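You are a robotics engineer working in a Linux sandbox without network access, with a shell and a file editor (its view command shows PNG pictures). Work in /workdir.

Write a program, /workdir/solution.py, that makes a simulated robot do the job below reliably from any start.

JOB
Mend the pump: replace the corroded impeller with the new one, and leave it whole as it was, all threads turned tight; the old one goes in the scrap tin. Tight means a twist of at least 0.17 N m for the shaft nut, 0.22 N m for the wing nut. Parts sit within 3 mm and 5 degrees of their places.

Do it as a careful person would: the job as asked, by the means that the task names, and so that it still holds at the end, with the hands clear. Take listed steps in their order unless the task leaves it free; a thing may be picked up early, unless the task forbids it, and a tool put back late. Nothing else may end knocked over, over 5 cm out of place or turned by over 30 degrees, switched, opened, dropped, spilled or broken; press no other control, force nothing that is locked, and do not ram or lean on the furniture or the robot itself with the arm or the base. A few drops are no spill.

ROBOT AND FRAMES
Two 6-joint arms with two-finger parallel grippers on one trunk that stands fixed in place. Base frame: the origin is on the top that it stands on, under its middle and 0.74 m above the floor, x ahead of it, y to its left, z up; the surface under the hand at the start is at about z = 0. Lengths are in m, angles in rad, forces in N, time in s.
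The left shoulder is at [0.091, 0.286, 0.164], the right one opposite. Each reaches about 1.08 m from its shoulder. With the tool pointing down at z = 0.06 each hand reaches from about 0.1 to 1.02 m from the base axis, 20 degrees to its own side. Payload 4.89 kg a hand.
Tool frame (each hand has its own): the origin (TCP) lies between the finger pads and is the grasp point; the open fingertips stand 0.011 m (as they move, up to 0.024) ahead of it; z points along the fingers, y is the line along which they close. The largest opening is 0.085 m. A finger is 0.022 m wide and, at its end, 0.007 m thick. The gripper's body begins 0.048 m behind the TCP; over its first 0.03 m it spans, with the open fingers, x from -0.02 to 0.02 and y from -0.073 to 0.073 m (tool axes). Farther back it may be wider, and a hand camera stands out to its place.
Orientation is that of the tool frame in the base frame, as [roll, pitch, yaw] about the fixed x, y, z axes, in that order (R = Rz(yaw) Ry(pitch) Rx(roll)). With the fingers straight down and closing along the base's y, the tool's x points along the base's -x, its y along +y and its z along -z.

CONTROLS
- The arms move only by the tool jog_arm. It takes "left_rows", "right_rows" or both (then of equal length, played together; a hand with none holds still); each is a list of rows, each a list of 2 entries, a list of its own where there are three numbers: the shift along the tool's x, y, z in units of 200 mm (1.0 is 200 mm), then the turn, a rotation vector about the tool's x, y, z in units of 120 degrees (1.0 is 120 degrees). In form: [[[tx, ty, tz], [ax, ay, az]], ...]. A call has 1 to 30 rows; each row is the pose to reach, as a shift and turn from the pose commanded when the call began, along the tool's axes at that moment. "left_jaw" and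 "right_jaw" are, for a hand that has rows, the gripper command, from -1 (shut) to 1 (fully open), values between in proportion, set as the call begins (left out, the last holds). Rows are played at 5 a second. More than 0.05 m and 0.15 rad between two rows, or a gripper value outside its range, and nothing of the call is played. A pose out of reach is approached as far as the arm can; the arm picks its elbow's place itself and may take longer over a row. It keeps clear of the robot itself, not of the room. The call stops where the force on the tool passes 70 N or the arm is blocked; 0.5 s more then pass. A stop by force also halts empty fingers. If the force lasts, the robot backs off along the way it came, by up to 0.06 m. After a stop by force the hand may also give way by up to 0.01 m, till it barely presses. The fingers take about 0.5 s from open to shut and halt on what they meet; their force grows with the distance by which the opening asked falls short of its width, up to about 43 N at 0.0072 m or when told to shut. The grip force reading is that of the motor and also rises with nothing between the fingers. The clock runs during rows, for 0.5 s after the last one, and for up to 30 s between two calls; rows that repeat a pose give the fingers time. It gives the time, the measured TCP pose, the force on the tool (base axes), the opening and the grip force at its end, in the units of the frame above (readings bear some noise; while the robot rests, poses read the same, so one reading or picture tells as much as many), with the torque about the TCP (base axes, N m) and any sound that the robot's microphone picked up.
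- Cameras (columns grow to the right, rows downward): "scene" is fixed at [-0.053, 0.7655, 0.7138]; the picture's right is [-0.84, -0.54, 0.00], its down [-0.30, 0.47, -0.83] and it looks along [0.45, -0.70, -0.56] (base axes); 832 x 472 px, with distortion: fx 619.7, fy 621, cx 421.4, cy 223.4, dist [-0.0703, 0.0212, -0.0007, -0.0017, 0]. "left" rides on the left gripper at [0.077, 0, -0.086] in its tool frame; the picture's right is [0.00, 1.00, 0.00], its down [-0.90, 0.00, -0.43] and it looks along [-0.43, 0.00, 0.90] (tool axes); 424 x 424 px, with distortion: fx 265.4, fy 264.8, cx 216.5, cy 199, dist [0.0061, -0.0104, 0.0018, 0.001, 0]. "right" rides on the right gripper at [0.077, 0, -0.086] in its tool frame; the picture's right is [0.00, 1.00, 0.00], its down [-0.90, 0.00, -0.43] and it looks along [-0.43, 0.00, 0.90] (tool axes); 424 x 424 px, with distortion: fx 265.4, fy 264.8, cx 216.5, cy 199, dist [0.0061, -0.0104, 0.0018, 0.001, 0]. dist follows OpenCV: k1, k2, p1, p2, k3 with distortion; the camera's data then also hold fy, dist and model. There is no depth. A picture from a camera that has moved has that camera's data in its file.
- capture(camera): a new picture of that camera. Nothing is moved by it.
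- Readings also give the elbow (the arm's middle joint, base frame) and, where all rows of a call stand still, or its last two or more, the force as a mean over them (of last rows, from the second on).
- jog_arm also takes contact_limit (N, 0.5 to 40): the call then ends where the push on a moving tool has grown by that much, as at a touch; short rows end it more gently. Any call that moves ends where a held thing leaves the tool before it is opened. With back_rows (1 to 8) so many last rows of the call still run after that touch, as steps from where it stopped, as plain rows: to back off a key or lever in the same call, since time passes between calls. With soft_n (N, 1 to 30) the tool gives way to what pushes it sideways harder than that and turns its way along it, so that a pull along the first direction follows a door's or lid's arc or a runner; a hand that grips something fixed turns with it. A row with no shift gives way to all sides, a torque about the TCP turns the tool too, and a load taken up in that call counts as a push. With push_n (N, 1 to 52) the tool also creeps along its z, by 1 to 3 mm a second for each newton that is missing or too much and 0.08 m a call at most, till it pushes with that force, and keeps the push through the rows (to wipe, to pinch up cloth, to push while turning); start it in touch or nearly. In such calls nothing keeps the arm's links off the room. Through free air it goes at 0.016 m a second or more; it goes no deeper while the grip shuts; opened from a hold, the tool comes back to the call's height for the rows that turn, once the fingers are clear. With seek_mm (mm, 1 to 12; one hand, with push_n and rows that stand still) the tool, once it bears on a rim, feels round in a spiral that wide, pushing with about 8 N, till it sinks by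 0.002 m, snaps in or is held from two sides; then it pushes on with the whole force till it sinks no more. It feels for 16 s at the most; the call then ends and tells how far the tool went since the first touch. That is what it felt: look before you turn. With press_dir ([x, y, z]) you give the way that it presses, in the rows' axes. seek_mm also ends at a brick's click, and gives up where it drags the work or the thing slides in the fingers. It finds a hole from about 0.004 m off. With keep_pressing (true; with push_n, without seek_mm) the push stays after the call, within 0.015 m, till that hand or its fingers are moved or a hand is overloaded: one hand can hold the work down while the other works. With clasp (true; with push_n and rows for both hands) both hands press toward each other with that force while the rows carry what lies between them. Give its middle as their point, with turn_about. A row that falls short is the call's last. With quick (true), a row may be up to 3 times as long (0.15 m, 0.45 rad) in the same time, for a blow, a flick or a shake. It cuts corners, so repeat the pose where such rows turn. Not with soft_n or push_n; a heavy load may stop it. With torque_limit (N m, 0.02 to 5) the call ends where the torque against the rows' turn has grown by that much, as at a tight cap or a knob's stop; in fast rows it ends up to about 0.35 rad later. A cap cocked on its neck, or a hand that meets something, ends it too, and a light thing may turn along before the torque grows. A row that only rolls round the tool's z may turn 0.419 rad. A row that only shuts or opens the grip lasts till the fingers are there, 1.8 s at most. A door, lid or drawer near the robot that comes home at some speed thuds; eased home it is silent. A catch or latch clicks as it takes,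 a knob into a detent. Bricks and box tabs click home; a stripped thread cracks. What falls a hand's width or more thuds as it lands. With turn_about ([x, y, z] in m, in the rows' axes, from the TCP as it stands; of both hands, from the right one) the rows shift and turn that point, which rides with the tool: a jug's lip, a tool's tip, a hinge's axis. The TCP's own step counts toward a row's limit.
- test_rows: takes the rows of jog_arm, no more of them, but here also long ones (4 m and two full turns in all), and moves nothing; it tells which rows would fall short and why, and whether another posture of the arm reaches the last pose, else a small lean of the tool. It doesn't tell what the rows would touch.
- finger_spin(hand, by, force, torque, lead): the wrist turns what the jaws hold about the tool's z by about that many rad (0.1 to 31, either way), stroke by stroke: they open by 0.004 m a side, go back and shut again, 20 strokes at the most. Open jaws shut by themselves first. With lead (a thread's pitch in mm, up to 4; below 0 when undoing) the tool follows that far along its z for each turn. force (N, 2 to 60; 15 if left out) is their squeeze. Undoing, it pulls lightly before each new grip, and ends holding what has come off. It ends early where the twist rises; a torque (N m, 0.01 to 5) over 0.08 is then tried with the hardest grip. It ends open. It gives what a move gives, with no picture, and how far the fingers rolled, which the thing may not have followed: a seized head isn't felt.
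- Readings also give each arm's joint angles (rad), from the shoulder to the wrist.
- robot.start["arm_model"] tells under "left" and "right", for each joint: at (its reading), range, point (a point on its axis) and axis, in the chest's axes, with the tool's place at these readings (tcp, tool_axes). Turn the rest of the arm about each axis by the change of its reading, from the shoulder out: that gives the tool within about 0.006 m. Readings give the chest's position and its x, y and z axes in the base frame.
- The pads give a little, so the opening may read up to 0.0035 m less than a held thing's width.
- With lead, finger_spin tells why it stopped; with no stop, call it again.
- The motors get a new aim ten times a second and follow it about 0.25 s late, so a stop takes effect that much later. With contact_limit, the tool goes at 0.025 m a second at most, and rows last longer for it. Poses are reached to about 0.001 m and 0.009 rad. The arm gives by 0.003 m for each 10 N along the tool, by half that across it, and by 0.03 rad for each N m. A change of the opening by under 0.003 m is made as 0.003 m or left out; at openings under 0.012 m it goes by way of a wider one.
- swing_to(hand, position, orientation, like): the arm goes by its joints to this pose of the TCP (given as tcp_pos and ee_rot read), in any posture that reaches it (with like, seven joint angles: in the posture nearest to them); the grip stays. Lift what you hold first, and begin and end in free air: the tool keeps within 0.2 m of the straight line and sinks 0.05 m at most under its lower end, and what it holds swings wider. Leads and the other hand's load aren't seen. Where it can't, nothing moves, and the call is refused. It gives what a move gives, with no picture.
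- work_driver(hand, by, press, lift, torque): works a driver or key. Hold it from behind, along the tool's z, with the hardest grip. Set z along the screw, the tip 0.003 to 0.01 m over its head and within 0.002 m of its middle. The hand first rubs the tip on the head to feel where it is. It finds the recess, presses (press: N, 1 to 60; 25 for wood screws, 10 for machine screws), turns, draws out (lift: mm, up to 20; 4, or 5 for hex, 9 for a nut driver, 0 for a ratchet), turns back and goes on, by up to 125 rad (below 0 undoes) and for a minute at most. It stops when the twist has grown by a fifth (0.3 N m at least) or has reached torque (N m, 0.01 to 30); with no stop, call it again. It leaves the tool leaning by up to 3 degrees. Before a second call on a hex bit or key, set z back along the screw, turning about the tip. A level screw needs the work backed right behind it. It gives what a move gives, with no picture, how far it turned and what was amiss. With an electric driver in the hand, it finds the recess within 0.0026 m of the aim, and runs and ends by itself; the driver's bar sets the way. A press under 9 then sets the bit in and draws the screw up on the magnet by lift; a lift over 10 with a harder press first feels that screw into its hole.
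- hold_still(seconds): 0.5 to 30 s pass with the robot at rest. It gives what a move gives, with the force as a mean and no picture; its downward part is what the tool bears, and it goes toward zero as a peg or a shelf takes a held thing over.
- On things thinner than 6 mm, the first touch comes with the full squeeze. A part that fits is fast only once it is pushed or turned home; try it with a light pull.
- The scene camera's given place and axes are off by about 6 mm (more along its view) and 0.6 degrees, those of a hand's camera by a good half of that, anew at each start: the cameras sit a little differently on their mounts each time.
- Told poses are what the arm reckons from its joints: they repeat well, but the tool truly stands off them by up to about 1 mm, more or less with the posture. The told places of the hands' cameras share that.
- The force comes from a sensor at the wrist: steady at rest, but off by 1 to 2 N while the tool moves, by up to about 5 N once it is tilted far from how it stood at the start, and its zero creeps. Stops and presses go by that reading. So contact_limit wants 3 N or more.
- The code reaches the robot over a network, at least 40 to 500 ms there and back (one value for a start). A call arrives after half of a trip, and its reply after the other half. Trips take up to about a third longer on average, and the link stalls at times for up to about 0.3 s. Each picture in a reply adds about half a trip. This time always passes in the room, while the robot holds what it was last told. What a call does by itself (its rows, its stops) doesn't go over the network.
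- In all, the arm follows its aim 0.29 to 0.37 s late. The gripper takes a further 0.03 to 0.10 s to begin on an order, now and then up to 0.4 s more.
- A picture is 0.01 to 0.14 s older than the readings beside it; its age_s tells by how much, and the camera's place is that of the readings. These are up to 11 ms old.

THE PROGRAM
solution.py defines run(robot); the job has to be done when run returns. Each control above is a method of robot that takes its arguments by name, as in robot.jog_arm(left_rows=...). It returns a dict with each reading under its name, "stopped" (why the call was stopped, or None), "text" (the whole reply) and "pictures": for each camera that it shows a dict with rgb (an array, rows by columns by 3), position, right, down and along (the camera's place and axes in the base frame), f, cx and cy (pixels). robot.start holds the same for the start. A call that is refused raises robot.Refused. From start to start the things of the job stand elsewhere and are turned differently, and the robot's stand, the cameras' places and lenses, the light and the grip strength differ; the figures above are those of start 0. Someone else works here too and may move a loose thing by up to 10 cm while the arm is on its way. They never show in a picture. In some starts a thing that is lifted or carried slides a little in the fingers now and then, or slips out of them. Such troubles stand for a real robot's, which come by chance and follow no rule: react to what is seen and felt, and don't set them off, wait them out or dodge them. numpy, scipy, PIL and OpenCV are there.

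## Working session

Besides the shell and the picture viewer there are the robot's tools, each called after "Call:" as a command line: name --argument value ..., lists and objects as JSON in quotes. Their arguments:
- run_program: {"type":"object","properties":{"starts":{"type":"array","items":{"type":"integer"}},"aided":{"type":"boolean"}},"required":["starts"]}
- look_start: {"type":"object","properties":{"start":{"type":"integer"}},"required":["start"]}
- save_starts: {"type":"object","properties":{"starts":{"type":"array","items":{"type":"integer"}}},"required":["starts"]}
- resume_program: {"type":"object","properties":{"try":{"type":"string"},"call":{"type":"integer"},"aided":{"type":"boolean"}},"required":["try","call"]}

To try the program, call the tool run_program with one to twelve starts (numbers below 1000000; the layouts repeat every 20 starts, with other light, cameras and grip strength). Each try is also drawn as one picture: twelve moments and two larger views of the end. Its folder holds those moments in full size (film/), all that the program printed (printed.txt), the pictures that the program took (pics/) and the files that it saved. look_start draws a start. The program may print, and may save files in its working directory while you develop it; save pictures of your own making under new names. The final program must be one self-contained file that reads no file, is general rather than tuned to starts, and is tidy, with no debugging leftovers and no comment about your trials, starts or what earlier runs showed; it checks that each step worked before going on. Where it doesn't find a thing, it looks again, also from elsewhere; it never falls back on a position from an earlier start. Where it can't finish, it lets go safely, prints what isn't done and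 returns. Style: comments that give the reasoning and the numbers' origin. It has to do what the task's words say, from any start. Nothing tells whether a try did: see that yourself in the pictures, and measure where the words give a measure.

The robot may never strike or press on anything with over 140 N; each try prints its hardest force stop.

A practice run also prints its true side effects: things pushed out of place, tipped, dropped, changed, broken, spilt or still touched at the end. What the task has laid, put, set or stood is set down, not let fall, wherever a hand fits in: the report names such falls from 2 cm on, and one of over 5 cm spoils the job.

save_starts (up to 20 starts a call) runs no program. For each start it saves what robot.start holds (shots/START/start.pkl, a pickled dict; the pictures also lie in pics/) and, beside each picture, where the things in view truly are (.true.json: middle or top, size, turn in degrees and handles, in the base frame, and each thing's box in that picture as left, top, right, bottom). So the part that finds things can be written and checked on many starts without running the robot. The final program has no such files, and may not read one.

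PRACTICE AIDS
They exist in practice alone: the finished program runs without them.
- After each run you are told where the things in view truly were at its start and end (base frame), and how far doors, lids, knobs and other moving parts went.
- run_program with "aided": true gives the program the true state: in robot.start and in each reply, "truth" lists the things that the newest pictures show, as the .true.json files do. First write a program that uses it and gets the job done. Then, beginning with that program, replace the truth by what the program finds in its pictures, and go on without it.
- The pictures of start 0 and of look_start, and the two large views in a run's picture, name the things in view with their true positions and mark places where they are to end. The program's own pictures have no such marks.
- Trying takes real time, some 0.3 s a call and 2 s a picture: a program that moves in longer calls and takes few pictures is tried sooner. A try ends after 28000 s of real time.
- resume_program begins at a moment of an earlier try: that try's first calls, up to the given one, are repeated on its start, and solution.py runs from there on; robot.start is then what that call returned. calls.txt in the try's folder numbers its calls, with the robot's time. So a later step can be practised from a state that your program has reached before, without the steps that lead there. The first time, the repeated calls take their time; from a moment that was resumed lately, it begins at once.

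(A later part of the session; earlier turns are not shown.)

```bash
cd /workdir; grep '^DROP' runs/015_*/log.txt | sed 's/runs\/015_start//; s/\/log.txt:DROP//' | cut -c1-230
```

```text
40 wing nut 1 from [0.365 0.15  0.238] rel [0.075 0.   ] pics [68, 70, 72, 75, 77, 79] ([0.364, 0.15, 0.182], 'tilt', 0, 'yaw', 67.0, [0.171, 0.193])
40 wing nut 2 from [0.476 0.327 0.258] rel [0.186 0.177] pics [119, 121, 123, 126, 128, 130] ([0.524, 0.39, 0.011], 'tilt', 0, 'yaw', 69.0, [0.0, 0.022])
40 wing nut 3 from [0.253 0.086 0.207] rel [-0.037 -0.064] pics [169, 171, 173, 176, 178, 180] ([0.253, 0.086, 0.182], 'tilt', 0, 'yaw', -131.0, [0.171, 0.193])
40 shaft nut from [0.29  0.15  0.226] rel [ 0. -0.] pics [242, 244, 246, 249, 251, 253] ([0.29, 0.15, 0.171], 'tilt', 0, 'yaw', 64.0, [0.163, 0.179])
40 new impeller from [ 0.264 -0.029  0.251] rel [-0.027 -0.179] pics [266, 268, 270, 273, 275, 277] ([0.264, -0.03, 0.013], 'tilt', 0, 'yaw', 104.0, [0.0, 0.026])
40 new impeller from [0.291 0.087 0.251] rel [ 0.001 -0.063] pics [291, 293, 295, 298, 300, 303] ([0.385, -0.356, 0.015], 'tilt', 170, 'yaw', -49.0, [-0.007, 0.037])
40 diffuser plate from [0.291 0.15  0.232] rel [ 0.001 -0.   ] pics [319, 321, 323, 326, 328, 330] ([0.29, 0.15, 0.162], 'tilt', 0, 'yaw', -57.0, [0.148, 0.175])
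40 wing nut 2 from [0.389 0.193 0.245] rel [0.099 0.043] pics [346, 348, 350, 353, 356, 360] ([0.313, 0.286, 0.019], 'tilt', 0, 'yaw', -131.0, [0.008, 0.03])
41 wing nut 1 from [0.314 0.05  0.259] rel [ 0.074 -0.   ] pics [69, 71, 73, 76, 79, 83] ([0.36, 0.118, 0.007], 'tilt', 118, 'yaw', -65.0, [-0.006, 0.02])
41 wing nut 2 from [0.203 0.114 0.223] rel [-0.037  0.064] pics [121, 123, 125, 128, 130, 132] ([0.203, 0.114, 0.182], 'tilt', 0, 'yaw', 51.0, [0.171, 0.193])
41 wing nut 3 from [0.42  0.45  0.258] rel [0.18 0.4 ] pics [172, 174, 176, 179, 181, 183] ([0.421, 0.45, 0.011], 'tilt', 0, 'yaw', 44.0, [0.0, 0.022])
41 shaft nut from [0.541 0.4   0.077] rel [0.301 0.35 ] pics [247, 249, 251, 254, 256, 258] ([0.541, 0.4, 0.008], 'tilt', 0, 'yaw', 69.0, [0.0, 0.016])
41 corroded impeller from [ 0.252 -0.051  0.394] rel [ 0.012 -0.101] pics [273, 275, 277, 280, 282, 284] ([0.047, -0.29, 0.013], 'tilt', 180, 'yaw', -174.0, [0.0, 0.026])
41 new impeller from [ 0.221 -0.11   0.231] rel [-0.019 -0.16 ] pics [299, 301, 303, 306, 308, 310] ([0.224, -0.112, 0.013], 'tilt', 0, 'yaw', 22.0, [0.0, 0.026])
41 new impeller from [ 0.235 -0.054  0.231] rel [-0.005 -0.104] pics [324, 326, 328, 331, 333, 335] ([0.134, -0.106, 0.013], 'tilt', 0, 'yaw', -18.0, [0.0, 0.026])
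41 shaft nut from [0.399 0.235 0.238] rel [0.159 0.185] pics [353, 355, 357, 360, 362, 364] ([0.4, 0.239, 0.008], 'tilt', 0, 'yaw', 164.0, [0.0, 0.016])
41 shaft nut from [0.42  0.3   0.142] rel [0.18 0.25] pics [382, 384, 386, 389, 391, 393] ([0.413, 0.286, 0.013], 'tilt', 90, 'yaw', 154.0, [-0.005, 0.03])
41 diffuser plate from [0.28  0.22  0.069] rel [0.04 0.17] pics [412, 414, 416, 419, 421, 423] ([0.28, 0.22, 0.014], 'tilt', 0, 'yaw', -45.0, [0.0, 0.027])
41 diffuser plate from [0.239 0.05  0.251] rel [-0.001  0.   ] pics [437, 439, 441, 444, 446, 448] ([0.24, 0.049, 0.166], 'tilt', 5, 'yaw', 14.0, [0.147, 0.184])
41 cover from [0.241 0.05  0.258] rel [ 0.001 -0.   ] pics [463, 465, 467, 470, 472, 474] ([0.242, 0.066, 0.184], 'tilt', 4, 'yaw', -1.0, [0.153, 0.215])
41 wing nut 3 from [ 0.203 -0.015  0.225] rel [-0.037 -0.064] pics [490, 492, 494, 497, 499, 501] ([0.203, -0.014, 0.182], 'tilt', 0, 'yaw', 125.0, [0.171, 0.193])
42 wing nut 1 from [ 0.37  -0.22   0.143] rel [ 0.03 -0.32] pics [71, 73, 75, 78, 80, 82] ([0.37, -0.22, 0.011], 'tilt', 0, 'yaw', 62.0, [0.0, 0.022])
42 wing nut 2 from [0.53  0.44  0.221] rel [0.19 0.34] pics [123, 125, 127, 130, 132, 134] ([0.53, 0.44, 0.011], 'tilt', 0, 'yaw', 66.0, [0.0, 0.022])
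42 wing nut 3 from [0.303 0.036 0.206] rel [-0.037 -0.064] pics [173, 175, 177, 180, 182, 184] ([0.303, 0.036, 0.182], 'tilt', 0, 'yaw', -132.0, [0.171, 0.193])
42 shaft nut from [0.553 0.23  0.233] rel [0.213 0.13 ] pics [247, 249, 251, 254, 257, 259] ([0.717, 0.246, 0.008], 'tilt', 0, 'yaw', -15.0, [0.0, 0.016])
42 corroded impeller from [ 0.228 -0.069  0.084] rel [-0.112 -0.17 ] pics [277, 279, 281, 284, 286, 288] ([0.23, -0.073, 0.017], 'tilt', 0, 'yaw', -43.0, [0.004, 0.03])
42 new impeller from [0.18 0.1  0.07] rel [-0.16 -0.  ] pics [308, 310, 312, 315, 317, 319] ([0.183, 0.097, 0.013], 'tilt', 0, 'yaw', 163.0, [0.0, 0.026])
42 new impeller from [0.21  0.094 0.251] rel [-0.13  -0.006] pics [336, 338, 340, 343, 345, 349] ([0.205, 0.095, 0.013], 'tilt', 0, 'yaw', 162.0, [0.0, 0.026])
42 shaft nut from [0.53  0.129 0.299] rel [0.189 0.029] pics [364, 367, 369, 372, 375, 377] ([0.533, 0.125, 0.008], 'tilt', 0, 'yaw', -16.0, [0.0, 0.016])
42 diffuser plate from [0.358 0.131 0.251] rel [0.018 0.031] pics [396, 398, 400, 403, 405, 407] ([0.401, 0.354, 0.014], 'tilt', 0, 'yaw', -74.0, [0.0, 0.027])
42 diffuser plate from [ 0.401 -0.07   0.072] rel [ 0.06 -0.17] pics [426, 428, 430, 433, 435, 438] ([0.4, -0.07, 0.014], 'tilt', 0, 'yaw', -16.0, [0.0, 0.027])
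42 wing nut 2 from [0.508 0.374 0.226] rel [0.168 0.274] pics [453, 455, 457, 460, 462, 464] ([0.493, 0.165, 0.019], 'tilt', 0, 'yaw', -132.0, [0.008, 0.03])
42 wing nut 1 from [0.43  0.371 0.225] rel [0.09  0.271] pics [481, 483, 485, 488, 490, 492] ([0.508, 0.373, 0.011], 'tilt', 0, 'yaw', 83.0, [0.0, 0.022])
42 wing nut 1 from [0.503 0.31  0.225] rel [0.163 0.209] pics [506, 508, 510, 513, 515, 517] ([0.544, 0.364, 0.007], 'tilt', 118, 'yaw', -34.0, [-0.006, 0.02])
43 wing nut 1 from [0.364 0.15  0.223] rel [ 0.074 -0.   ] pics [68, 70, 72, 75, 77, 79] ([0.364, 0.15, 0.182], 'tilt', 0, 'yaw', 66.0, [0.171, 0.193])
43 wing nut 2 from [0.367 0.316 0.258] rel [0.077 0.166] pics [119, 121, 123, 126, 128, 130] ([0.368, 0.318, 0.011], 'tilt', 0, 'yaw', 68.0, [0.0, 0.022])
43 wing nut 3 from [0.253 0.086 0.257] rel [-0.037 -0.064] pics [169, 171, 173, 176, 178, 180] ([0.253, 0.086, 0.182], 'tilt', 0, 'yaw', 47.0, [0.171, 0.193])
44 wing nut 1 from [0.54  0.259 0.185] rel [0.2   0.109] pics [71, 73, 75, 78, 80, 82] ([0.539, 0.259, 0.011], 'tilt', 0, 'yaw', 79.0, [0.0, 0.022])
44 wing nut 2 from [0.303 0.213 0.238] rel [-0.037  0.063] pics [122, 124, 126, 129, 131, 133] ([0.186, 0.084, 0.009], 'tilt', 90, 'yaw', 21.0, [-0.005, 0.022])
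44 wing nut 3 from [0.303 0.086 0.205] rel [-0.037 -0.065] pics [172, 174, 176, 179, 181, 183] ([0.303, 0.086, 0.182], 'tilt', 0, 'yaw', -119.0, [0.171, 0.193])
44 shaft nut from [0.4   0.154 0.233] rel [0.06  0.004] pics [251, 253, 255, 258, 260, 262] ([0.336, 0.179, 0.146], 'tilt', 90, 'yaw', -33.0, [0.129, 0.164])
44 new impeller from [0.339 0.15  0.231] rel [-0.001 -0.   ] pics [277, 279, 281, 284, 286, 288] ([0.341, 0.147, 0.17], 'tilt', 2, 'yaw', 78.0, [0.156, 0.185])
44 cover from [0.357 0.22  0.278] rel [0.017 0.07 ] pics [305, 307, 309, 312, 314, 316] ([0.422, 0.427, 0.041], 'tilt', 132, 'yaw', -46.0, [-0.034, 0.116])
44 wing nut 1 from [0.474 0.192 0.226] rel [0.134 0.042] pics [330, 332, 334, 337, 339, 341] ([0.366, 0.393, 0.007], 'tilt', 118, 'yaw', 160.0, [-0.006, 0.02])
46 wing nut 1 from [0.364 0.1   0.259] rel [ 0.074 -0.   ] pics [69, 71, 73, 76, 78, 80] ([0.364, 0.1, 0.182], 'tilt', 0, 'yaw', 60.0, [0.171, 0.193])
46 wing nut 2 from [0.253 0.164 0.258] rel [-0.038  0.064] pics [119, 121, 123, 126, 128, 130] ([0.253, 0.164, 0.178], 'tilt', 0, 'yaw', 59.0, [0.167, 0.189])
46 wing nut 3 from [0.254 0.035 0.258] rel [-0.037 -0.065] pics [169, 171, 173, 176, 178, 180] ([0.253, 0.036, 0.182], 'tilt', 0, 'yaw', 56.0, [0.171, 0.193])
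47 wing nut 1 from [0.442 0.22  0.258] rel [0.151 0.07 ] pics [70, 72, 74, 77, 79, 81] ([0.441, 0.219, 0.011], 'tilt', 0, 'yaw', 65.0, [0.0, 0.022])
47 wing nut 2 from [0.449 0.53  0.149] rel [0.159 0.38 ] pics [122, 124, 126, 129, 131, 133] ([0.449, 0.529, 0.011], 'tilt', 0, 'yaw', 69.0, [0.0, 0.022])
47 wing nut 3 from [ 0.286 -0.023  0.258] rel [-0.004 -0.173] pics [173, 175, 177, 180, 182, 184] ([0.289, -0.029, 0.011], 'tilt', 0, 'yaw', 44.0, [0.0, 0.022])
49 wing nut 1 from [0.531 0.27  0.259] rel [0.192 0.12 ] pics [70, 72, 74, 77, 79, 81] ([0.535, 0.275, 0.011], 'tilt', 0, 'yaw', 45.0, [0.0, 0.022])
49 wing nut 2 from [0.65  0.18  0.186] rel [0.311 0.03 ] pics [122, 124, 126, 129, 131, 133] ([0.651, 0.18, 0.011], 'tilt', 0, 'yaw', 74.0, [0.0, 0.022])
49 wing nut 3 from [0.54  0.44  0.222] rel [0.201 0.29 ] pics [174, 176, 178, 181, 183, 185] ([0.541, 0.44, 0.011], 'tilt', 0, 'yaw', 52.0, [0.0, 0.022])
49 shaft nut from [0.596 0.267 0.234] rel [0.257 0.117] pics [248, 250, 252, 255, 257, 259] ([0.595, 0.276, 0.008], 'tilt', 0, 'yaw', 52.0, [0.0, 0.016])
49 corroded impeller from [0.339 0.15  0.17 ] rel [-0. -0.] pics [270, 272, 274, 277, 279, 281] ([0.34, 0.15, 0.144], 'tilt', 0, 'yaw', -90.0, [0.131, 0.157])
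49 new impeller from [0.416 0.141 0.251] rel [ 0.077 -0.009] pics [295, 297, 299, 302, 304, 306] ([0.482, 0.213, 0.013], 'tilt', 0, 'yaw', -63.0, [0.0, 0.026])
49 new impeller from [0.481 0.212 0.251] rel [0.142 0.063] pics [319, 321, 323, 326, 328, 330] ([0.481, 0.213, 0.013], 'tilt', 0, 'yaw', -64.0, [0.0, 0.026])
49 shaft nut from [0.568 0.252 0.238] rel [0.229 0.102] pics [344, 346, 348, 351, 353, 355] ([0.563, 0.253, 0.008], 'tilt', 0, 'yaw', 49.0, [0.0, 0.016])
49 shaft nut from [0.34  0.15  0.218] rel [ 0. -0.] pics [369, 371, 373, 376, 378, 380] ([0.34, 0.15, 0.171], 'tilt', 0, 'yaw', 66.0, [0.163, 0.179])
49 diffuser plate from [ 0.33  -0.02   0.195] rel [-0.01 -0.17] pics [396, 398, 400, 403, 405, 407] ([0.331, -0.02, 0.014], 'tilt', 0, 'yaw', -9.0, [0.0, 0.027])
49 diffuser plate from [0.343 0.096 0.231] rel [ 0.004 -0.054] pics [422, 424, 426, 429, 431, 433] ([0.367, 0.084, 0.167], 'tilt', 9, 'yaw', -59.0, [0.144, 0.189])
49 cover from [0.354 0.336 0.258] rel [0.015 0.186] pics [447, 449, 451, 454, 456, 458] ([0.369, 0.337, 0.026], 'tilt', 0, 'yaw', -81.0, [0.0, 0.052])
49 cover from [0.358 0.314 0.258] rel [0.019 0.164] pics [474, 476, 478, 481, 483, 485] ([0.375, 0.317, 0.026], 'tilt', 0, 'yaw', -76.0, [0.0, 0.052])
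49 wing nut 3 from [0.526 0.363 0.225] rel [0.187 0.213] pics [499, 501, 503, 506, 508, 510] ([0.526, 0.362, 0.011], 'tilt', 0, 'yaw', 68.0, [0.0, 0.022])
49 wing nut 3 from [0.482 0.257 0.225] rel [0.142 0.107] pics [524, 526, 528, 531, 533, 535] ([0.478, 0.398, 0.009], 'tilt', 90, 'yaw', -105.0, [-0.005, 0.022])
49 wing nut 2 from [0.651 0.18  0.188] rel [0.311 0.03 ] pics [548, 550, 552, 555, 557, 559] ([0.58, 0.201, 0.007], 'tilt', 118, 'yaw', 73.0, [-0.006, 0.02])
49 wing nut 1 from [0.49  0.218 0.226] rel [0.151 0.068] pics [573, 575, 577, 580, 582, 584] ([0.49, 0.216, 0.037], 'tilt', 0, 'yaw', 93.0, [0.026, 0.048])
50 wing nut 1 from [0.329 0.085 0.259] rel [ 0.089 -0.065] pics [70, 72, 74, 77, 79, 81] ([0.338, 0.122, 0.009], 'tilt', 90, 'yaw', 48.0, [-0.006, 0.024])
50 wing nut 2 from [0.203 0.214 0.208] rel [-0.037  0.064] pics [118, 120, 122, 125, 127, 129] ([0.203, 0.214, 0.182], 'tilt', 0, 'yaw', 71.0, [0.171, 0.193])
50 wing nut 3 from [0.268 0.121 0.258] rel [ 0.028 -0.029] pics [169, 171, 173, 176, 178, 180] ([0.268, 0.121, 0.174], 'tilt', 0, 'yaw', 43.0, [0.163, 0.185])
50 shaft nut from [0.24  0.15  0.195] rel [0. 0.] pics [241, 243, 245, 248, 250, 252] ([0.24, 0.15, 0.171], 'tilt', 0, 'yaw', 70.0, [0.163, 0.179])
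50 new impeller from [0.24  0.149 0.251] rel [-0.    -0.001] pics [268, 270, 272, 275, 277, 279] ([0.24, 0.149, 0.192], 'tilt', 1, 'yaw', -168.0, [0.178, 0.206])
50 diffuser plate from [0.288 0.201 0.252] rel [0.049 0.051] pics [294, 296, 298, 301, 303, 305] ([0.491, 0.548, 0.014], 'tilt', 0, 'yaw', -35.0, [0.0, 0.027])
50 diffuser plate from [0.343 0.325 0.251] rel [0.104 0.175] pics [322, 324, 326, 329, 331, 333] ([0.343, 0.324, 0.014], 'tilt', 0, 'yaw', -2.0, [0.0, 0.027])
50 cover from [0.327 0.161 0.277] rel [0.087 0.011] pics [350, 352, 354, 357, 360, 362] ([0.354, 0.065, 0.023], 'tilt', 132, 'yaw', -42.0, [-0.071, 0.117])
53 wing nut 1 from [0.518 0.346 0.258] rel [0.228 0.197] pics [70, 72, 74, 77, 79, 81] ([0.594, 0.379, 0.007], 'tilt', 118, 'yaw', 178.0, [-0.006, 0.02])
53 wing nut 2 from [0.45  0.531 0.258] rel [0.159 0.381] pics [121, 123, 125, 128, 130, 132] ([0.45, 0.53, 0.011], 'tilt', 0, 'yaw', 65.0, [0.0, 0.022])
53 wing nut 3 from [0.609 0.288 0.258] rel [0.319 0.138] pics [172, 174, 176, 179, 181, 183] ([0.609, 0.289, 0.011], 'tilt', 0, 'yaw', 123.0, [0.0, 0.022])
53 shaft nut from [0.317 0.158 0.233] rel [0.027 0.008] pics [246, 248, 250, 253, 255, 257] ([0.318, 0.156, 0.147], 'tilt', 28, 'yaw', 61.0, [0.134, 0.16])
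53 new impeller from [0.319 0.058 0.251] rel [ 0.029 -0.091] pics [271, 273, 275, 278, 280, 282] ([0.503, 0.043, 0.018], 'tilt', 152, 'yaw', 53.0, [-0.019, 0.054])
53 diffuser plate from [0.378 0.179 0.232] rel [0.088 0.029] pics [296, 298, 300, 303, 305, 307] ([0.681, 0.17, 0.014], 'tilt', 0, 'yaw', 129.0, [0.0, 0.027])
53 cover from [0.323 0.208 0.258] rel [0.033 0.059] pics [325, 327, 329, 332, 334, 336] ([0.329, 0.539, 0.041], 'tilt', 132, 'yaw', -4.0, [-0.036, 0.118])
53 wing nut 3 from [0.314 0.113 0.226] rel [ 0.023 -0.037] pics [351, 353, 355, 358, 360, 362] ([0.297, 0.121, 0.148], 'tilt', 70, 'yaw', 44.0, [0.126, 0.17])
53 wing nut 2 from [0.349 0.224 0.226] rel [0.059 0.074] pics [377, 379, 381, 384, 387, 391] ([0.349, 0.225, 0.033], 'tilt', 0, 'yaw', 158.0, [0.022, 0.044])
56 wing nut 1 from [0.363 0.15  0.258] rel [0.074 0.   ] pics [69, 71, 73, 76, 78, 80] ([0.364, 0.15, 0.182], 'tilt', 0, 'yaw', 64.0, [0.171, 0.193])
56 wing nut 2 from [0.252 0.214 0.2  ] rel [-0.037  0.064] pics [117, 119, 121, 124, 126, 128] ([0.253, 0.214, 0.182], 'tilt', 0, 'yaw', 70.0, [0.171, 0.193])
56 wing nut 3 from [0.517 0.396 0.278] rel [0.227 0.245] pics [168, 170, 172, 175, 177, 179] ([0.517, 0.401, 0.011], 'tilt', 0, 'yaw', 48.0, [0.0, 0.022])
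56 shaft nut from [0.29  0.15  0.202] rel [ 0. -0.] pics [245, 247, 249, 252, 254, 256] ([0.29, 0.15, 0.171], 'tilt', 0, 'yaw', 67.0, [0.163, 0.179])
56 new impeller from [0.289 0.15  0.251] rel [-0. -0.] pics [272, 274, 276, 279, 281, 283] ([0.265, 0.155, 0.178], 'tilt', 56, 'yaw', -94.0, [0.134, 0.222])
56 wing nut 3 from [0.283 0.099 0.265] rel [-0.007 -0.051] pics [298, 300, 302, 305, 307, 309] ([0.282, 0.098, 0.166], 'tilt', 0, 'yaw', 150.0, [0.155, 0.177])
57 wing nut 1 from [0.53  0.382 0.258] rel [0.24  0.232] pics [70, 72, 74, 77, 79, 81] ([0.53, 0.386, 0.011], 'tilt', 0, 'yaw', 84.0, [0.0, 0.022])
57 wing nut 2 from [0.253 0.213 0.2  ] rel [-0.037  0.063] pics [118, 120, 122, 125, 127, 129] ([0.253, 0.214, 0.182], 'tilt', 0, 'yaw', 76.0, [0.171, 0.193])
57 wing nut 3 from [0.563 0.23  0.298] rel [0.273 0.08 ] pics [170, 173, 177, 180, 183, 187] ([0.563, 0.23, 0.011], 'tilt', 0, 'yaw', 60.0, [0.0, 0.022])
57 shaft nut from [0.316 0.159 0.234] rel [0.026 0.009] pics [251, 253, 255, 258, 260, 262] ([0.318, 0.156, 0.147], 'tilt', 29, 'yaw', 72.0, [0.133, 0.161])
57 new impeller from [ 0.27  -0.01   0.251] rel [-0.02 -0.16] pics [279, 281, 283, 286, 288, 290] ([0.27, -0.01, 0.013], 'tilt', 0, 'yaw', -22.0, [0.0, 0.026])
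57 wing nut 3 from [0.468 0.368 0.225] rel [0.178 0.218] pics [339, 341, 343, 346, 348, 350] ([0.47, 0.375, 0.011], 'tilt', 0, 'yaw', 140.0, [0.0, 0.022])
57 wing nut 3 from [0.447 0.296 0.225] rel [0.158 0.146] pics [365, 367, 369, 372, 374, 376] ([0.452, 0.308, 0.011], 'tilt', 0, 'yaw', 152.0, [0.0, 0.022])
57 wing nut 1 from [0.414 0.188 0.225] rel [0.124 0.038] pics [391, 393, 395, 398, 400, 402] ([0.312, 0.414, 0.019], 'tilt', 0, 'yaw', 76.0, [0.008, 0.03])
```

```bash
cd /workdir; for s in 42 43 46 47 53; do echo "== $s"; grep -n '^!!' runs/015_start$s/log.txt | cut -c1-120 | head -20; done
```

```text
== 42
96:!! Dropped: 
97:!! Dropped: 
98:!! Dropped: 
166:!! Dropped: 
167:!! Dropped: 
168:!! Dropped: 
234:!! Dropped: 
235:!! Dropped: 
265:!! Setback: the hand met something on its way
266:!! Setback: the hand met something on its way
346:!! Dropped: 
347:!! Dropped: 
348:!! Dropped: 
389:!! Dropped: 
390:!! Dropped: 
391:!! Dropped: 
431:!! Dropped: 
432:!! Dropped: 
468:!! Dropped: 
469:!! Dropped: 
== 43
92:!! Dropped: 
93:!! Dropped: 
160:!! Dropped: 
161:!! Dropped: 
162:!! Dropped: 
228:!! Dropped: 
229:!! Dropped: 
230:!! Dropped: 
260:!! Setback: the hand met something on its way
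261:!! Setback: the hand met something on its way
264:!! Setback: the hand met something on its way
268:!! Setback: the hand met something on its way
== 46
94:!! Dropped: 
95:!! Dropped: 
96:!! Dropped: 
162:!! Dropped: 
163:!! Dropped: 
164:!! Dropped: 
230:!! Dropped: 
231:!! Dropped: 
232:!! Dropped: 
262:!! Setback: the hand met something on its way
263:!! Setback: the hand met something on its way
266:!! Setback: the hand met something on its way
270:!! Setback: the hand met something on its way
273:!! Setback: the hand met something on its way
276:!! Setback: the hand met something on its way
279:!! Setback: the hand met something on its way
282:!! Setback: the hand met something on its way
285:!! Setback: the hand met something on its way
== 47
95:!! Dropped: 
96:!! Dropped: 
97:!! Dropped: 
165:!! Dropped: 
166:!! Dropped: 
167:!! Dropped: 
234:!! Dropped: 
235:!! Dropped: 
236:!! Dropped: 
266:!! Setback: stopped in row 8 (left hand): the held thing left the tool; the commanded pose is now the measured one
267:!! Setback: stopped in row 8 (left hand): the held thing left the tool; the commanded pose is now the measured one
302:!! GiveUp: the cover is nowhere to be seen
303:!! GiveUp: the cover is nowhere to be seen
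== 53
95:!! Dropped: 
96:!! Dropped: 
97:!! Dropped: 
164:!! Dropped: 
165:!! Dropped: 
166:!! Dropped: 
233:!! Dropped: 
234:!! Dropped: 
235:!! Dropped: 
343:!! Dropped: 
344:!! Dropped: 
345:!! Dropped: 
376:!! Dropped: 
407:!! Dropped: 
426:!! Setback: stopped in row 3 (left hand): the force on the tool passed its limit at 70 N (the readings are from afte
427:!! Setback: stopped in row 3 (left hand): the force on the tool passed its limit at 70 N (the readings are from afte
446:!! Dropped: 
480:!! Dropped: 
481:!! Dropped: 
515:!! Dropped: 
```

```bash
cd /workdir; sed -n 245,305p runs/015_start47/log.txt | cut -c1-260; ls runs/015_start47 | grep -v pkl; ls runs/015_start47/film
```

```text
#179 t=473.7 l r5 {} [ 0.2888 -0.0286  0.1789] y-0.835 F [0.1 0.1 1. ] Tz 0.0 w 0.0851 g 0.1   
#180 t=473.7 capture m-c [-0.2  0.4 -1.1]
#181 t=477.0 l r7 {'quick': True, 'jaw': 1.0} [ 0.2889 -0.0287  0.179 ] y0.767 F [ 0.1 -0.7  0.6] Tz 0.01 w 0.0851 g 0.0   
#182 t=477.0 capture m-c [-0.1  0.3 -1. ]
#183 t=481.3 l r12 {'quick': True, 'jaw': 1.0} [ 0.2887 -0.0287  0.1792] y-2.435 F [-0.1 -0.4  0.9] Tz 0.0 w 0.0851 g 0.0   
#184 t=481.3 capture m-c [-0.3  0.3 -0.8]
DROP wing nut 3 from [ 0.286 -0.023  0.258] rel [-0.004 -0.173] pics [173, 175, 177, 180, 182, 184] ([0.289, -0.029, 0.011], 'tilt', 0, 'yaw', 44.0, [0.0, 0.022])
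> take_off <cover [0.2904 0.1502 0.155 ] 0.002>
> lift_out <cover [0.2904 0.1502 0.155 ] 0.002>
> hover_at_pump <cover [0.2904 0.1502 0.155 ] 0.002> -0.4797
#185 t=483.9 l r4 {} [ 0.2885 -0.0288  0.2625] y-2.434 F [1.  0.2 0.7] Tz -0.01 w 0.0851 g 0.1   
#186 t=486.6 l r8 {'quick': True, 'jaw': 0.41} [0.2897 0.1506 0.2624] y-0.479 F [ 0.4 -0.1  0.3] Tz -0.01 w 0.0605 g 0.0   
#187 t=486.6 capture m-c [-0.7  0.4 -0.6]
SEE cover True pic 187 agree 0.75 [0.2904 0.1502 0.155 ] 0.004 moved [-0.  0.] err [-0.6  0.2  0. ] dyaw 0.2 tilt 0
> grasp <cover [0.2904 0.1502 0.155 ] 0.004> -0.4797
#188 t=488.9 l r2 {} [0.2898 0.1504 0.2624] y-0.482 F [0.5 0.  0.5] Tz 0.0 w 0.0605 g 0.1   
#189 t=492.5 l r12 {'contact_limit': 6} [0.2903 0.15   0.2123] y-0.482 F [0.7 0.3 0.5] Tz 0.0 w 0.0605 g 0.0   
#190 t=494.6 l r3 {'jaw': -1.0} [0.2903 0.15   0.2123] y-0.482 F [0.1 0.3 0.4] Tz 0.02 w 0.034 g 42.0   
#191 t=494.6 capture m-c [-0.1 -0.2 -0.7]
SEE cover True pic 191 agree 0.68 [0.2906 0.15   0.155 ] -0.002 moved [ 0.2 -0.3] err [ 0.6 -0.   0. ] dyaw -0.1 tilt 0
#192 t=498.2 l r8 {'contact_limit': 15} [0.2904 0.1503 0.2403] y-0.482 F [ 0.7  0.  -0.7] Tz 0.0 w 0.0 g 30.2 STOP row 8 (left hand): the held thing left the tool; the comman  TRUE-IN-HAND [ 0.  -0.6 85.3] tilt 0 yaw -62
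!! Setback: stopped in row 8 (left hand): the held thing left the tool; the commanded pose is now the measured one
!! Setback: stopped in row 8 (left hand): the held thing left the tool; the commanded pose is now the measured one
> recover <cover [0.2906 0.15   0.155 ] -0.002>
#193 t=499.9 l r3 {'jaw': 0.41} [0.2904 0.1503 0.2402] y-0.482 F [ 0.9  0.1 -0.4] Tz 0.0 w 0.0605 g 0.1   
#194 t=502.0 l r5 {} [0.2902 0.1504 0.2906] y-0.482 F [0.7 0.8 0.7] Tz -0.01 w 0.0605 g 0.0   
> find <cover [0.2908 0.1502 0.183 ] -0.002>
#195 t=503.5 l r2 {'quick': True, 'jaw': 1.0} [0.2914 0.1503 0.2903] y-0.482 F [-0.1  0.4  0.7] Tz -0.01 w 0.0851 g 0.1   
#196 t=505.3 l r3 {} [0.2905 0.1502 0.2199] y-0.482 F [ 0.8 -0.3 -0.3] Tz 0.02 w 0.0851 g 0.0   
#197 t=505.3 capture m-c [-0.3  0.  -0.1]
#198 t=508.5 l r7 {'quick': True, 'jaw': 1.0} [0.2904 0.15   0.2198] y1.123 F [-0.3  0.7  0.4] Tz 0.0 w 0.0851 g 0.1   
#199 t=508.5 capture m-c [-0.4 -0.2 -0.2]
SEE cover False pic 199 agree 0.15 [0.2908 0.1502 0.    ] -0.002 moved [0. 0.] err [   0.8    0.2 -155. ] dyaw -0.1 tilt 0
#200 t=513.0 l r12 {'quick': True, 'jaw': 1.0} [0.2909 0.1501 0.2195] y-2.075 F [0.7 0.2 0.8] Tz 0.01 w 0.0851 g 0.0   
#201 t=513.0 capture m-c [ 0.1 -0.1 -0.5]
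SEE cover False pic 201 agree 0.11 [0.2908 0.1502 0.    ] -0.002 moved [0. 0.] err [   0.8    0.2 -155. ] dyaw -0.1 tilt 0
> survey
#202 t=516.6 l r8 {} [0.2905 0.1502 0.4603] y-2.074 F [0.9 0.1 0. ] Tz -0.01 w 0.0851 g 0.1   
#203 t=519.3 l r8 {'quick': True, 'jaw': 1.0} [0.3799 0.1198 0.4599] y-0.002 F [0.4 0.5 0.1] Tz 0.0 w 0.0851 g 0.1   
#204 t=519.3 capture m-c [-0.1 -0.2 -0.1]
#205 t=522.6 l r7 {'quick': True, 'jaw': 1.0} [0.3798 0.1199 0.4598] y1.573 F [0.5 0.5 0.2] Tz -0.01 w 0.0851 g 0.1   
#206 t=522.6 capture m-c [-0.2 -0.1 -0.2]
#207 t=526.0 l r7 {'quick': True, 'jaw': 1.0} [ 0.3601 -0.2002  0.46  ] y1.571 F [ 0.4  0.5 -0.1] Tz -0.01 w 0.0851 g 0.0   
#208 t=526.0 capture m-c [ 0.1 -0.2  0. ]
#209 t=529.2 l r7 {'quick': True, 'jaw': 1.0} [ 0.3599 -0.2001  0.4605] y-0.002 F [0.5 0.9 0.7] Tz -0.02 w 0.0851 g 0.0   
#210 t=529.2 capture m-c [-0.1 -0.1  0.5]
#211 t=532.5 l r7 {'quick': True, 'jaw': 1.0} [0.3803 0.0003 0.4602] y-1.573 F [0.5 0.6 0.3] Tz 0.0 w 0.0851 g 0.1   
#212 t=532.5 capture m-c [0.3 0.3 0.2]
#213 t=535.8 l r7 {'quick': True, 'jaw': 1.0} [ 0.3597 -0.15    0.4602] y3.141 F [0.7 0.1 0. ] Tz -0.01 w 0.0851 g 0.1   
#214 t=535.8 capture m-c [-0.3 -0.   0.2]
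#215 t=538.8 l r5 {'quick': True, 'jaw': 1.0} [0.2195 0.0801 0.4597] y-3.140 F [0.7 0.2 0.1] Tz -0.01 w 0.0851 g 0.1   
#216 t=538.8 capture m-c [-0.5  0.1 -0.3]
#217 t=542.1 l r7 {'quick': True, 'jaw': 1.0} [0.2197 0.08   0.4597] y-1.566 F [-0.1  0.1  0.1] Tz 0.01 w 0.0851 g 0.0   
#218 t=542.1 capture m-c [-0.3 -0.  -0.3]
#219 t=546.3 l r12 {'quick': True, 'jaw': 1.0} [0.2198 0.08   0.4594] y1.575 F [ 0.2  0.  -0.8] Tz 0.0 w 0.0851 g 0.1   
#220 t=546.3 capture m-c [-0.2 -0.  -0.6]
SEE cover False pic 220 agree 0.20 [0.3 0.1 0. ] -0.002 moved [0. 0.] err [  10.  -50. -155.] dyaw -0.1 tilt 0
!! GiveUp: the cover is nowhere to be seen
!! GiveUp: the cover is nowhere to be seen
> stand_back
#221 t=550.0 l r3 {'jaw': 1.0} [0.2198 0.08   0.4594] y1.573 F [ 0.2 -0.1 -0.9] Tz 0.0 w 0.0851 g 0.1   
calls.txt
film
film.png
log.txt
pics
printed.txt
solution.py
00_0s.png
01_25s.png
02_50s.png
03_77s.png
04_106s.png
05_137s.png
06_181s.png
07_233s.png
08_294s.png
09_369s.png
10_461s.png
11_552s.png
```

```bash
cd /workdir; sed -n 250,272p runs/015_start43/log.txt | cut -c1-260; echo; sed -n 255,275p runs/015_start46/log.txt | cut -c1-260; echo; sed -n 415,432p runs/015_start53/log.txt | cut -c1-260; grep -n "70 N" runs/015_start42/log.txt | cut -c1-200
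```

```text
#182 t=420.9 l r8 {'quick': True, 'jaw': 0.41} [0.2896 0.1498 0.2622] y-0.486 F [-0.3 -0.3  0.1] Tz -0.01 w 0.0605 g 0.0   
#183 t=420.9 capture m-c [-0.3 -0.2 -0.8]
SEE cover True pic 183 agree 0.60 [0.2899 0.1499 0.155 ] -0.003 moved [ 0.  -0.1] err [-1.1 -0.1  0. ] dyaw -0.2 tilt 0
> grasp <cover [0.2899 0.1499 0.155 ] -0.003> -0.4810
#184 t=422.6 l r2 {} [0.2897 0.1498 0.2622] y-0.486 F [-0.3 -0.5 -0.2] Tz -0.01 w 0.0605 g 0.1   
#185 t=425.9 l r12 {'contact_limit': 6} [0.2902 0.1498 0.2119] y-0.486 F [ 0.4 -0.3  0.2] Tz 0.01 w 0.0605 g 0.0   
#186 t=427.5 l r3 {'jaw': -1.0} [0.2902 0.1498 0.212 ] y-0.481 F [0.2 0.1 1.7] Tz 0.04 w 0.0339 g 33.9   
#187 t=427.5 capture m-c [ 0.3 -0.1 -1. ]
SEE cover True pic 187 agree 0.64 [0.2896 0.15   0.155 ] -0.003 moved [-0.2  0.1] err [-0.4  0.   0. ] dyaw -0.2 tilt 0
#188 t=429.7 l r8 {'contact_limit': 15} [0.29   0.15   0.2202] y-0.480 F [ 0.5 -1.  -3.7] Tz 0.13 w 0.0339 g 33.9 STOP row 5 (left hand): the force on the tool changed by as much  TRUE-IN-HAND [-0.  -0.  59.2] tilt 1 yaw -63
!! Setback: the hand met something on its way
!! Setback: the hand met something on its way
> recover <cover [0.2896 0.15   0.155 ] -0.003>
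#189 t=431.1 l r11 {'contact_limit': 15} [0.2901 0.1495 0.221 ] y-0.479 F [ 0.4  0.  -2.3] Tz -0.01 w 0.0339 g 33.3 STOP row 3 (left hand): the force on the tool changed by as much  TRUE-IN-HAND [ 0.2 -0.  61. ] tilt 2 yaw -63
!! Setback: the hand met something on its way
> stand_back
> recover <cover [0.2896 0.15   0.155 ] -0.003>
#190 t=432.4 l r12 {'contact_limit': 15} [0.2905 0.1495 0.2213] y-0.475 F [ 2.4 -1.4 -2.3] Tz 0.08 w 0.0339 g 33.7 STOP row 3 (left hand): the force on the tool changed by as much  TRUE-IN-HAND [-0.   0.6 63.3] tilt 3 yaw -63
!! Setback: the hand met something on its way
> recover <cover [0.2896 0.15   0.155 ] -0.003>
#191 t=435.5 l r11 {'contact_limit': 15} [0.2902 0.1508 0.2711] y-0.484 F [ 0.3  0.1 -3.4] Tz -0.01 w 0.0339 g 34.2   TRUE-IN-HAND [-0.1 -0.2 61.1] tilt 2 yaw -62
> lay_down
#192 t=437.8 l r7 {} [0.4906 0.2    0.2709] y-0.475 F [-0.3  0.2 -3. ] Tz -0.02 w 0.0339 g 34.0   TRUE-IN-HAND [-0.7  0.2 61.9] tilt 2 yaw -63

> grasp <cover [0.2906 0.0997 0.155 ] -0.004> -0.6031
#184 t=396.7 l r2 {} [0.2905 0.0999 0.262 ] y-0.603 F [ 0.  -0.3  0. ] Tz -0.01 w 0.06 g 0.0   
#185 t=399.9 l r12 {'contact_limit': 6} [0.2903 0.0997 0.2123] y-0.603 F [ 1.1 -0.3  0. ] Tz -0.01 w 0.06 g 0.0   
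#186 t=401.8 l r3 {'jaw': -1.0} [0.2902 0.0997 0.2124] y-0.602 F [ 1.2 -0.1  0.3] Tz -0.01 w 0.0337 g 42.5   
#187 t=401.8 capture m-c [-0.4 -0.  -0.6]
SEE cover True pic 187 agree 0.63 [0.2899 0.0999 0.155 ] -0.049 moved [-0.7  0.2] err [-0.1 -0.1  0. ] dyaw -2.8 tilt 0
#188 t=403.6 l r8 {'contact_limit': 15} [0.2904 0.1002 0.2181] y-0.608 F [-1.   1.3 -1.9] Tz -0.13 w 0.0337 g 42.1 STOP row 5 (left hand): the force on the tool changed by as much  TRUE-IN-HAND [ 0.   0.1 62.1] tilt 3 yaw -55
!! Setback: the hand met something on its way
!! Setback: the hand met something on its way
> recover <cover [0.2899 0.0999 0.155 ] -0.049>
#189 t=405.0 l r12 {'contact_limit': 15} [0.2896 0.0995 0.2198] y-0.613 F [-1.   1.5 -3.4] Tz -0.11 w 0.0337 g 41.9 STOP row 4 (left hand): the force on the tool changed by as much  TRUE-IN-HAND [-0.   0.2 62.8] tilt 3 yaw -55
!! Setback: the hand met something on its way
> stand_back
> recover <cover [0.2899 0.0999 0.155 ] -0.049>
#190 t=406.4 l r11 {'contact_limit': 15} [0.2891 0.1008 0.2226] y-0.615 F [-1.8  2.7 -3.2] Tz -0.24 w 0.0337 g 42.3 STOP row 4 (left hand): the force on the tool changed by as much  TRUE-IN-HAND [-1.2  0.7 66.6] tilt 5 yaw -55
!! Setback: the hand met something on its way
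> recover <cover [0.2899 0.0999 0.155 ] -0.049>
#191 t=407.8 l r12 {'contact_limit': 15} [0.2884 0.1012 0.2235] y-0.613 F [ 0.   1.6 -2.3] Tz -0.04 w 0.0337 g 42.3 STOP row 4 (left hand): the force on the tool changed by as much  TRUE-IN-HAND [ 0.8  0.3 69.5] tilt 6 yaw -55
!! Setback: the hand met something on its way
> recover <cover [0.2899 0.0999 0.155 ] -0.049>
#192 t=409.3 l r12 {'contact_limit': 15} [0.2873 0.1029 0.228 ] y-0.618 F [-0.3  0.6 -3.9] Tz -0.19 w 0.0337 g 42.6 STOP row 4 (left hand): the force on the tool changed by as much  TRUE-IN-HAND [-0.6  0.2 74. ] tilt 9 yaw -55

#301 t=622.1 l r3 {} [0.3783 0.1797 0.34  ] y-1.905 F [-0.1  0.3 -0.5] Tz 0.0 w 0.0847 g 0.0   
#302 t=624.8 l r10 {'quick': True, 'jaw': 1.0} [0.6808 0.1709 0.3396] y-0.182 F [ 0.   0.3 -0.4] Tz 0.03 w 0.0847 g 0.1   
#303 t=624.8 capture m-c [-0.2  0.9 -0.4]
#304 t=627.2 l r7 {'quick': True, 'jaw': 1.0} [0.6765 0.1667 0.3426] y1.397 F [-18.   -9.6   3.6] Tz -0.7 w 0.0836 g 0.0   
#305 t=627.2 capture m-c [-4.5 -3.3  2.6]
#306 t=630.5 l r12 {'quick': True, 'jaw': 1.0} [0.677  0.1732 0.344 ] y-1.769 F [-19.6   9.4   7. ] Tz 0.69 w 0.0833 g 0.0   
#307 t=630.5 capture m-c [-4.   3.2  4. ]
DROP diffuser plate from [0.378 0.179 0.232] rel [0.088 0.029] pics [296, 298, 300, 303, 305, 307] ([0.681, 0.17, 0.014], 'tilt', 0, 'yaw', 129.0, [0.0, 0.027])
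> pick_up <diffuser plate [0.681 0.17  0.   ] 2.251>
#308 t=631.7 l r2 {'quick': True, 'jaw': 0.46} [0.6814 0.1706 0.3398] y-1.938 F [-0.2 -0.1 -0.7] Tz 0.02 w 0.0623 g 0.1   
#309 t=632.7 l r8 {} [0.6812 0.1706 0.3276] y-1.936 F [ 0.1  0.3 -0.5] Tz 0.02 w 0.0623 g 0.1 STOP row 3 (left hand): the force on the tool passed its limit a  
!! Setback: stopped in row 3 (left hand): the force on the tool passed its limit at 70 N (the readings are from after the stop); the commanded pose is now the measured one
!! Setback: stopped in row 3 (left hand): the force on the tool passed its limit at 70 N (the readings are from after the stop); the commanded pose is now the measured one
> recover <diffuser plate [0.681 0.17  0.   ] 2.251>
#310 t=634.1 l r3 {'jaw': 0.47} [0.6811 0.1706 0.3275] y-1.936 F [ 0.1  0.2 -0.4] Tz 0.01 w 0.0619 g 0.1   
#311 t=635.8 l r5 {} [0.681  0.1706 0.3772] y-1.936 F [ 0.3  0.2 -0.9] Tz -0.01 w 0.0623 g 0.1   
> pick_up <cover [0.3503 0.3504 0.    ] -0.002>
#312 t=638.8 l r11 {'quick': True, 'jaw': 0.41} [0.3505 0.3505 0.3779] y-1.838 F [ 0.4  0.1 -0.6] Tz 0.02 w 0.0592 g 0.0   
524:!! Setback: stopped in row 8 (left hand): the force on the tool passed its limit at 70 N (the readings are from after the stop); the commanded pose is now the measured one
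525:!! Setback: stopped in row 8 (left hand): the force on the tool passed its limit at 70 N (the readings are from after the stop); the commanded pose is now the measured one
```

```bash
cd /workdir; grep -n "left the tool" runs/0*/log.txt | grep -v '!!' | cut -c1-250; cat dev/events.py; ls runs | sed 's/_start.*//' | uniq -c
```

```text
runs/013_start20/log.txt:624:        #415 t=1013.5 l r2 {} [0.2538 0.0826 0.2039] y-1.051 F [2.7 0.  0.4] Tz -0.03 w 0.0 g 29.9 STOP row 2 (left hand): the held thing left the tool; the comman  
runs/013_start32/log.txt:216:        #156 t=415.2 l r13 {} [0.513  0.1334 0.2808] y-0.150 F [-0.4 -0.6  0.9] Tz 0.01 w 0.0 g 33.8 STOP row 12 (left hand): the held thing left the tool; the comma TEXT ['heard: thud'] TRUE-IN-HAND [ 44.6 -36.8 280.7] t
runs/013_start34/log.txt:640:        #429 t=955.4 l r2 {} [0.3032 0.0354 0.2031] y-1.070 F [1.7 1.1 0.1] Tz -0.04 w 0.0 g 26.2 STOP row 2 (left hand): the held thing left the tool; the comman  
runs/014_start24/log.txt:677:#464 t=1029.1 l r5 {} [0.3002 0.0102 0.075 ] y1.311 F [-0.9 -0.1 -0.2] Tz -0.02 w 0.0 g 33.3 STOP row 5 (left hand): the held thing left the tool; the comman  TRUE-IN-HAND [ 0.9  3.2 75. ] tilt 0 yaw 138
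runs/014_start39/log.txt:389:#260 t=617.2 l r6 {} [ 0.0873 -0.0642  0.2503] y0.222 F [0.5 0.8 0.3] Tz -0.01 w 0.0 g 27.1 STOP row 6 (left hand): the held thing left the tool; the comman TEXT ['heard: thud'] TRUE-IN-HAND [  7.1 -69.1 249.5] tilt 27 ya
runs/015_start47/log.txt:265:#192 t=498.2 l r8 {'contact_limit': 15} [0.2904 0.1503 0.2403] y-0.482 F [ 0.7  0.  -0.7] Tz 0.0 w 0.0 g 30.2 STOP row 8 (left hand): the held thing left the tool; the comman  TRUE-IN-HAND [ 0.  -0.6 85.3] tilt 0 yaw -62
runs/015_start57/log.txt:415:#298 t=606.1 l r5 {} [ 0.2694 -0.0094  0.0891] y0.906 F [-0.4  0.1 -0.7] Tz -0.01 w 0.0 g 28.1 STOP row 5 (left hand): the held thing left the tool; the comman  TRUE-IN-HAND [ 4.4 -6.8 89.1] tilt 0 yaw -80
runs/015_start57/log.txt:440:#315 t=629.3 l r6 {} [0.4909 0.2585 0.0965] y-0.782 F [-0.3 -0.1 -0.6] Tz -0.01 w 0.0 g 29.4 STOP row 1 (left hand): the held thing left the tool; the comman  TRUE-IN-HAND [ 1.2  2.4 96.5] tilt 0 yaw -46
import re, glob, sys, numpy as np
for run in sys.argv[1:]:
  for f in sorted(glob.glob('/workdir/runs/%s_start*/log.txt' % run)):
    st = f.split('/')[-2]; prev = None; name = ''; carries = 0; out = []
    for l in open(f):
        m = re.match(r'> (\w+) <(.*?) \[', l)
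        if m: name = m[2]; op = m[1]
        m = re.search(r'^#(\d+) t=(\S+).*?\} \[(.*?)\].*TRUE-IN-HAND \[(.*?)\] tilt (\S+) yaw (\S+)', l)
        if m:
            h = np.array(m[4].split(), float); cur = (h, float(m[5]) if m[5] != 'None' else 0, float(m[6]), float(m[2]))
            if prev is None: carries += 1; t0 = cur[3]
            elif (np.abs(h - prev[0]).max() > 1.9 or abs(cur[1] - prev[1]) > 3 or abs((cur[2] - prev[2] + 180) % 360 - 180) > 4):
                out.append('#%s %s/%s +%.0fs z%s d%s tilt %.0f>%.0f dyaw %.0f%s' % (m[1], name, op, cur[3] - t0, m[3].split()[2], np.round(h - prev[0], 1), prev[1], cur[1], (cur[2] - prev[2] + 180) % 360 - 180, ' STOP' if 'STOP' in l else ''))
            prev = cur
        elif re.match(r'#\d+ t=\S+ l ', l): prev = None
        m = re.match(r'SEE (.*?) False.*agree (\S+).*err \[(.*?)\] dyaw (\S+) tilt (\S+)', l)
        if m: out.append('   unseen %s %s err [%s] dyaw %s tilt %s' % m.groups())
    print(st, carries, 'carries'); print('\n'.join('     ' + o for o in out[:12]))
      1 002
      1 003
      1 004
      3 005
      1 006
      2 007
      4 008
      1 009
      1 010
      1 011
     12 012
     12 013
     12 014
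     12 015
```

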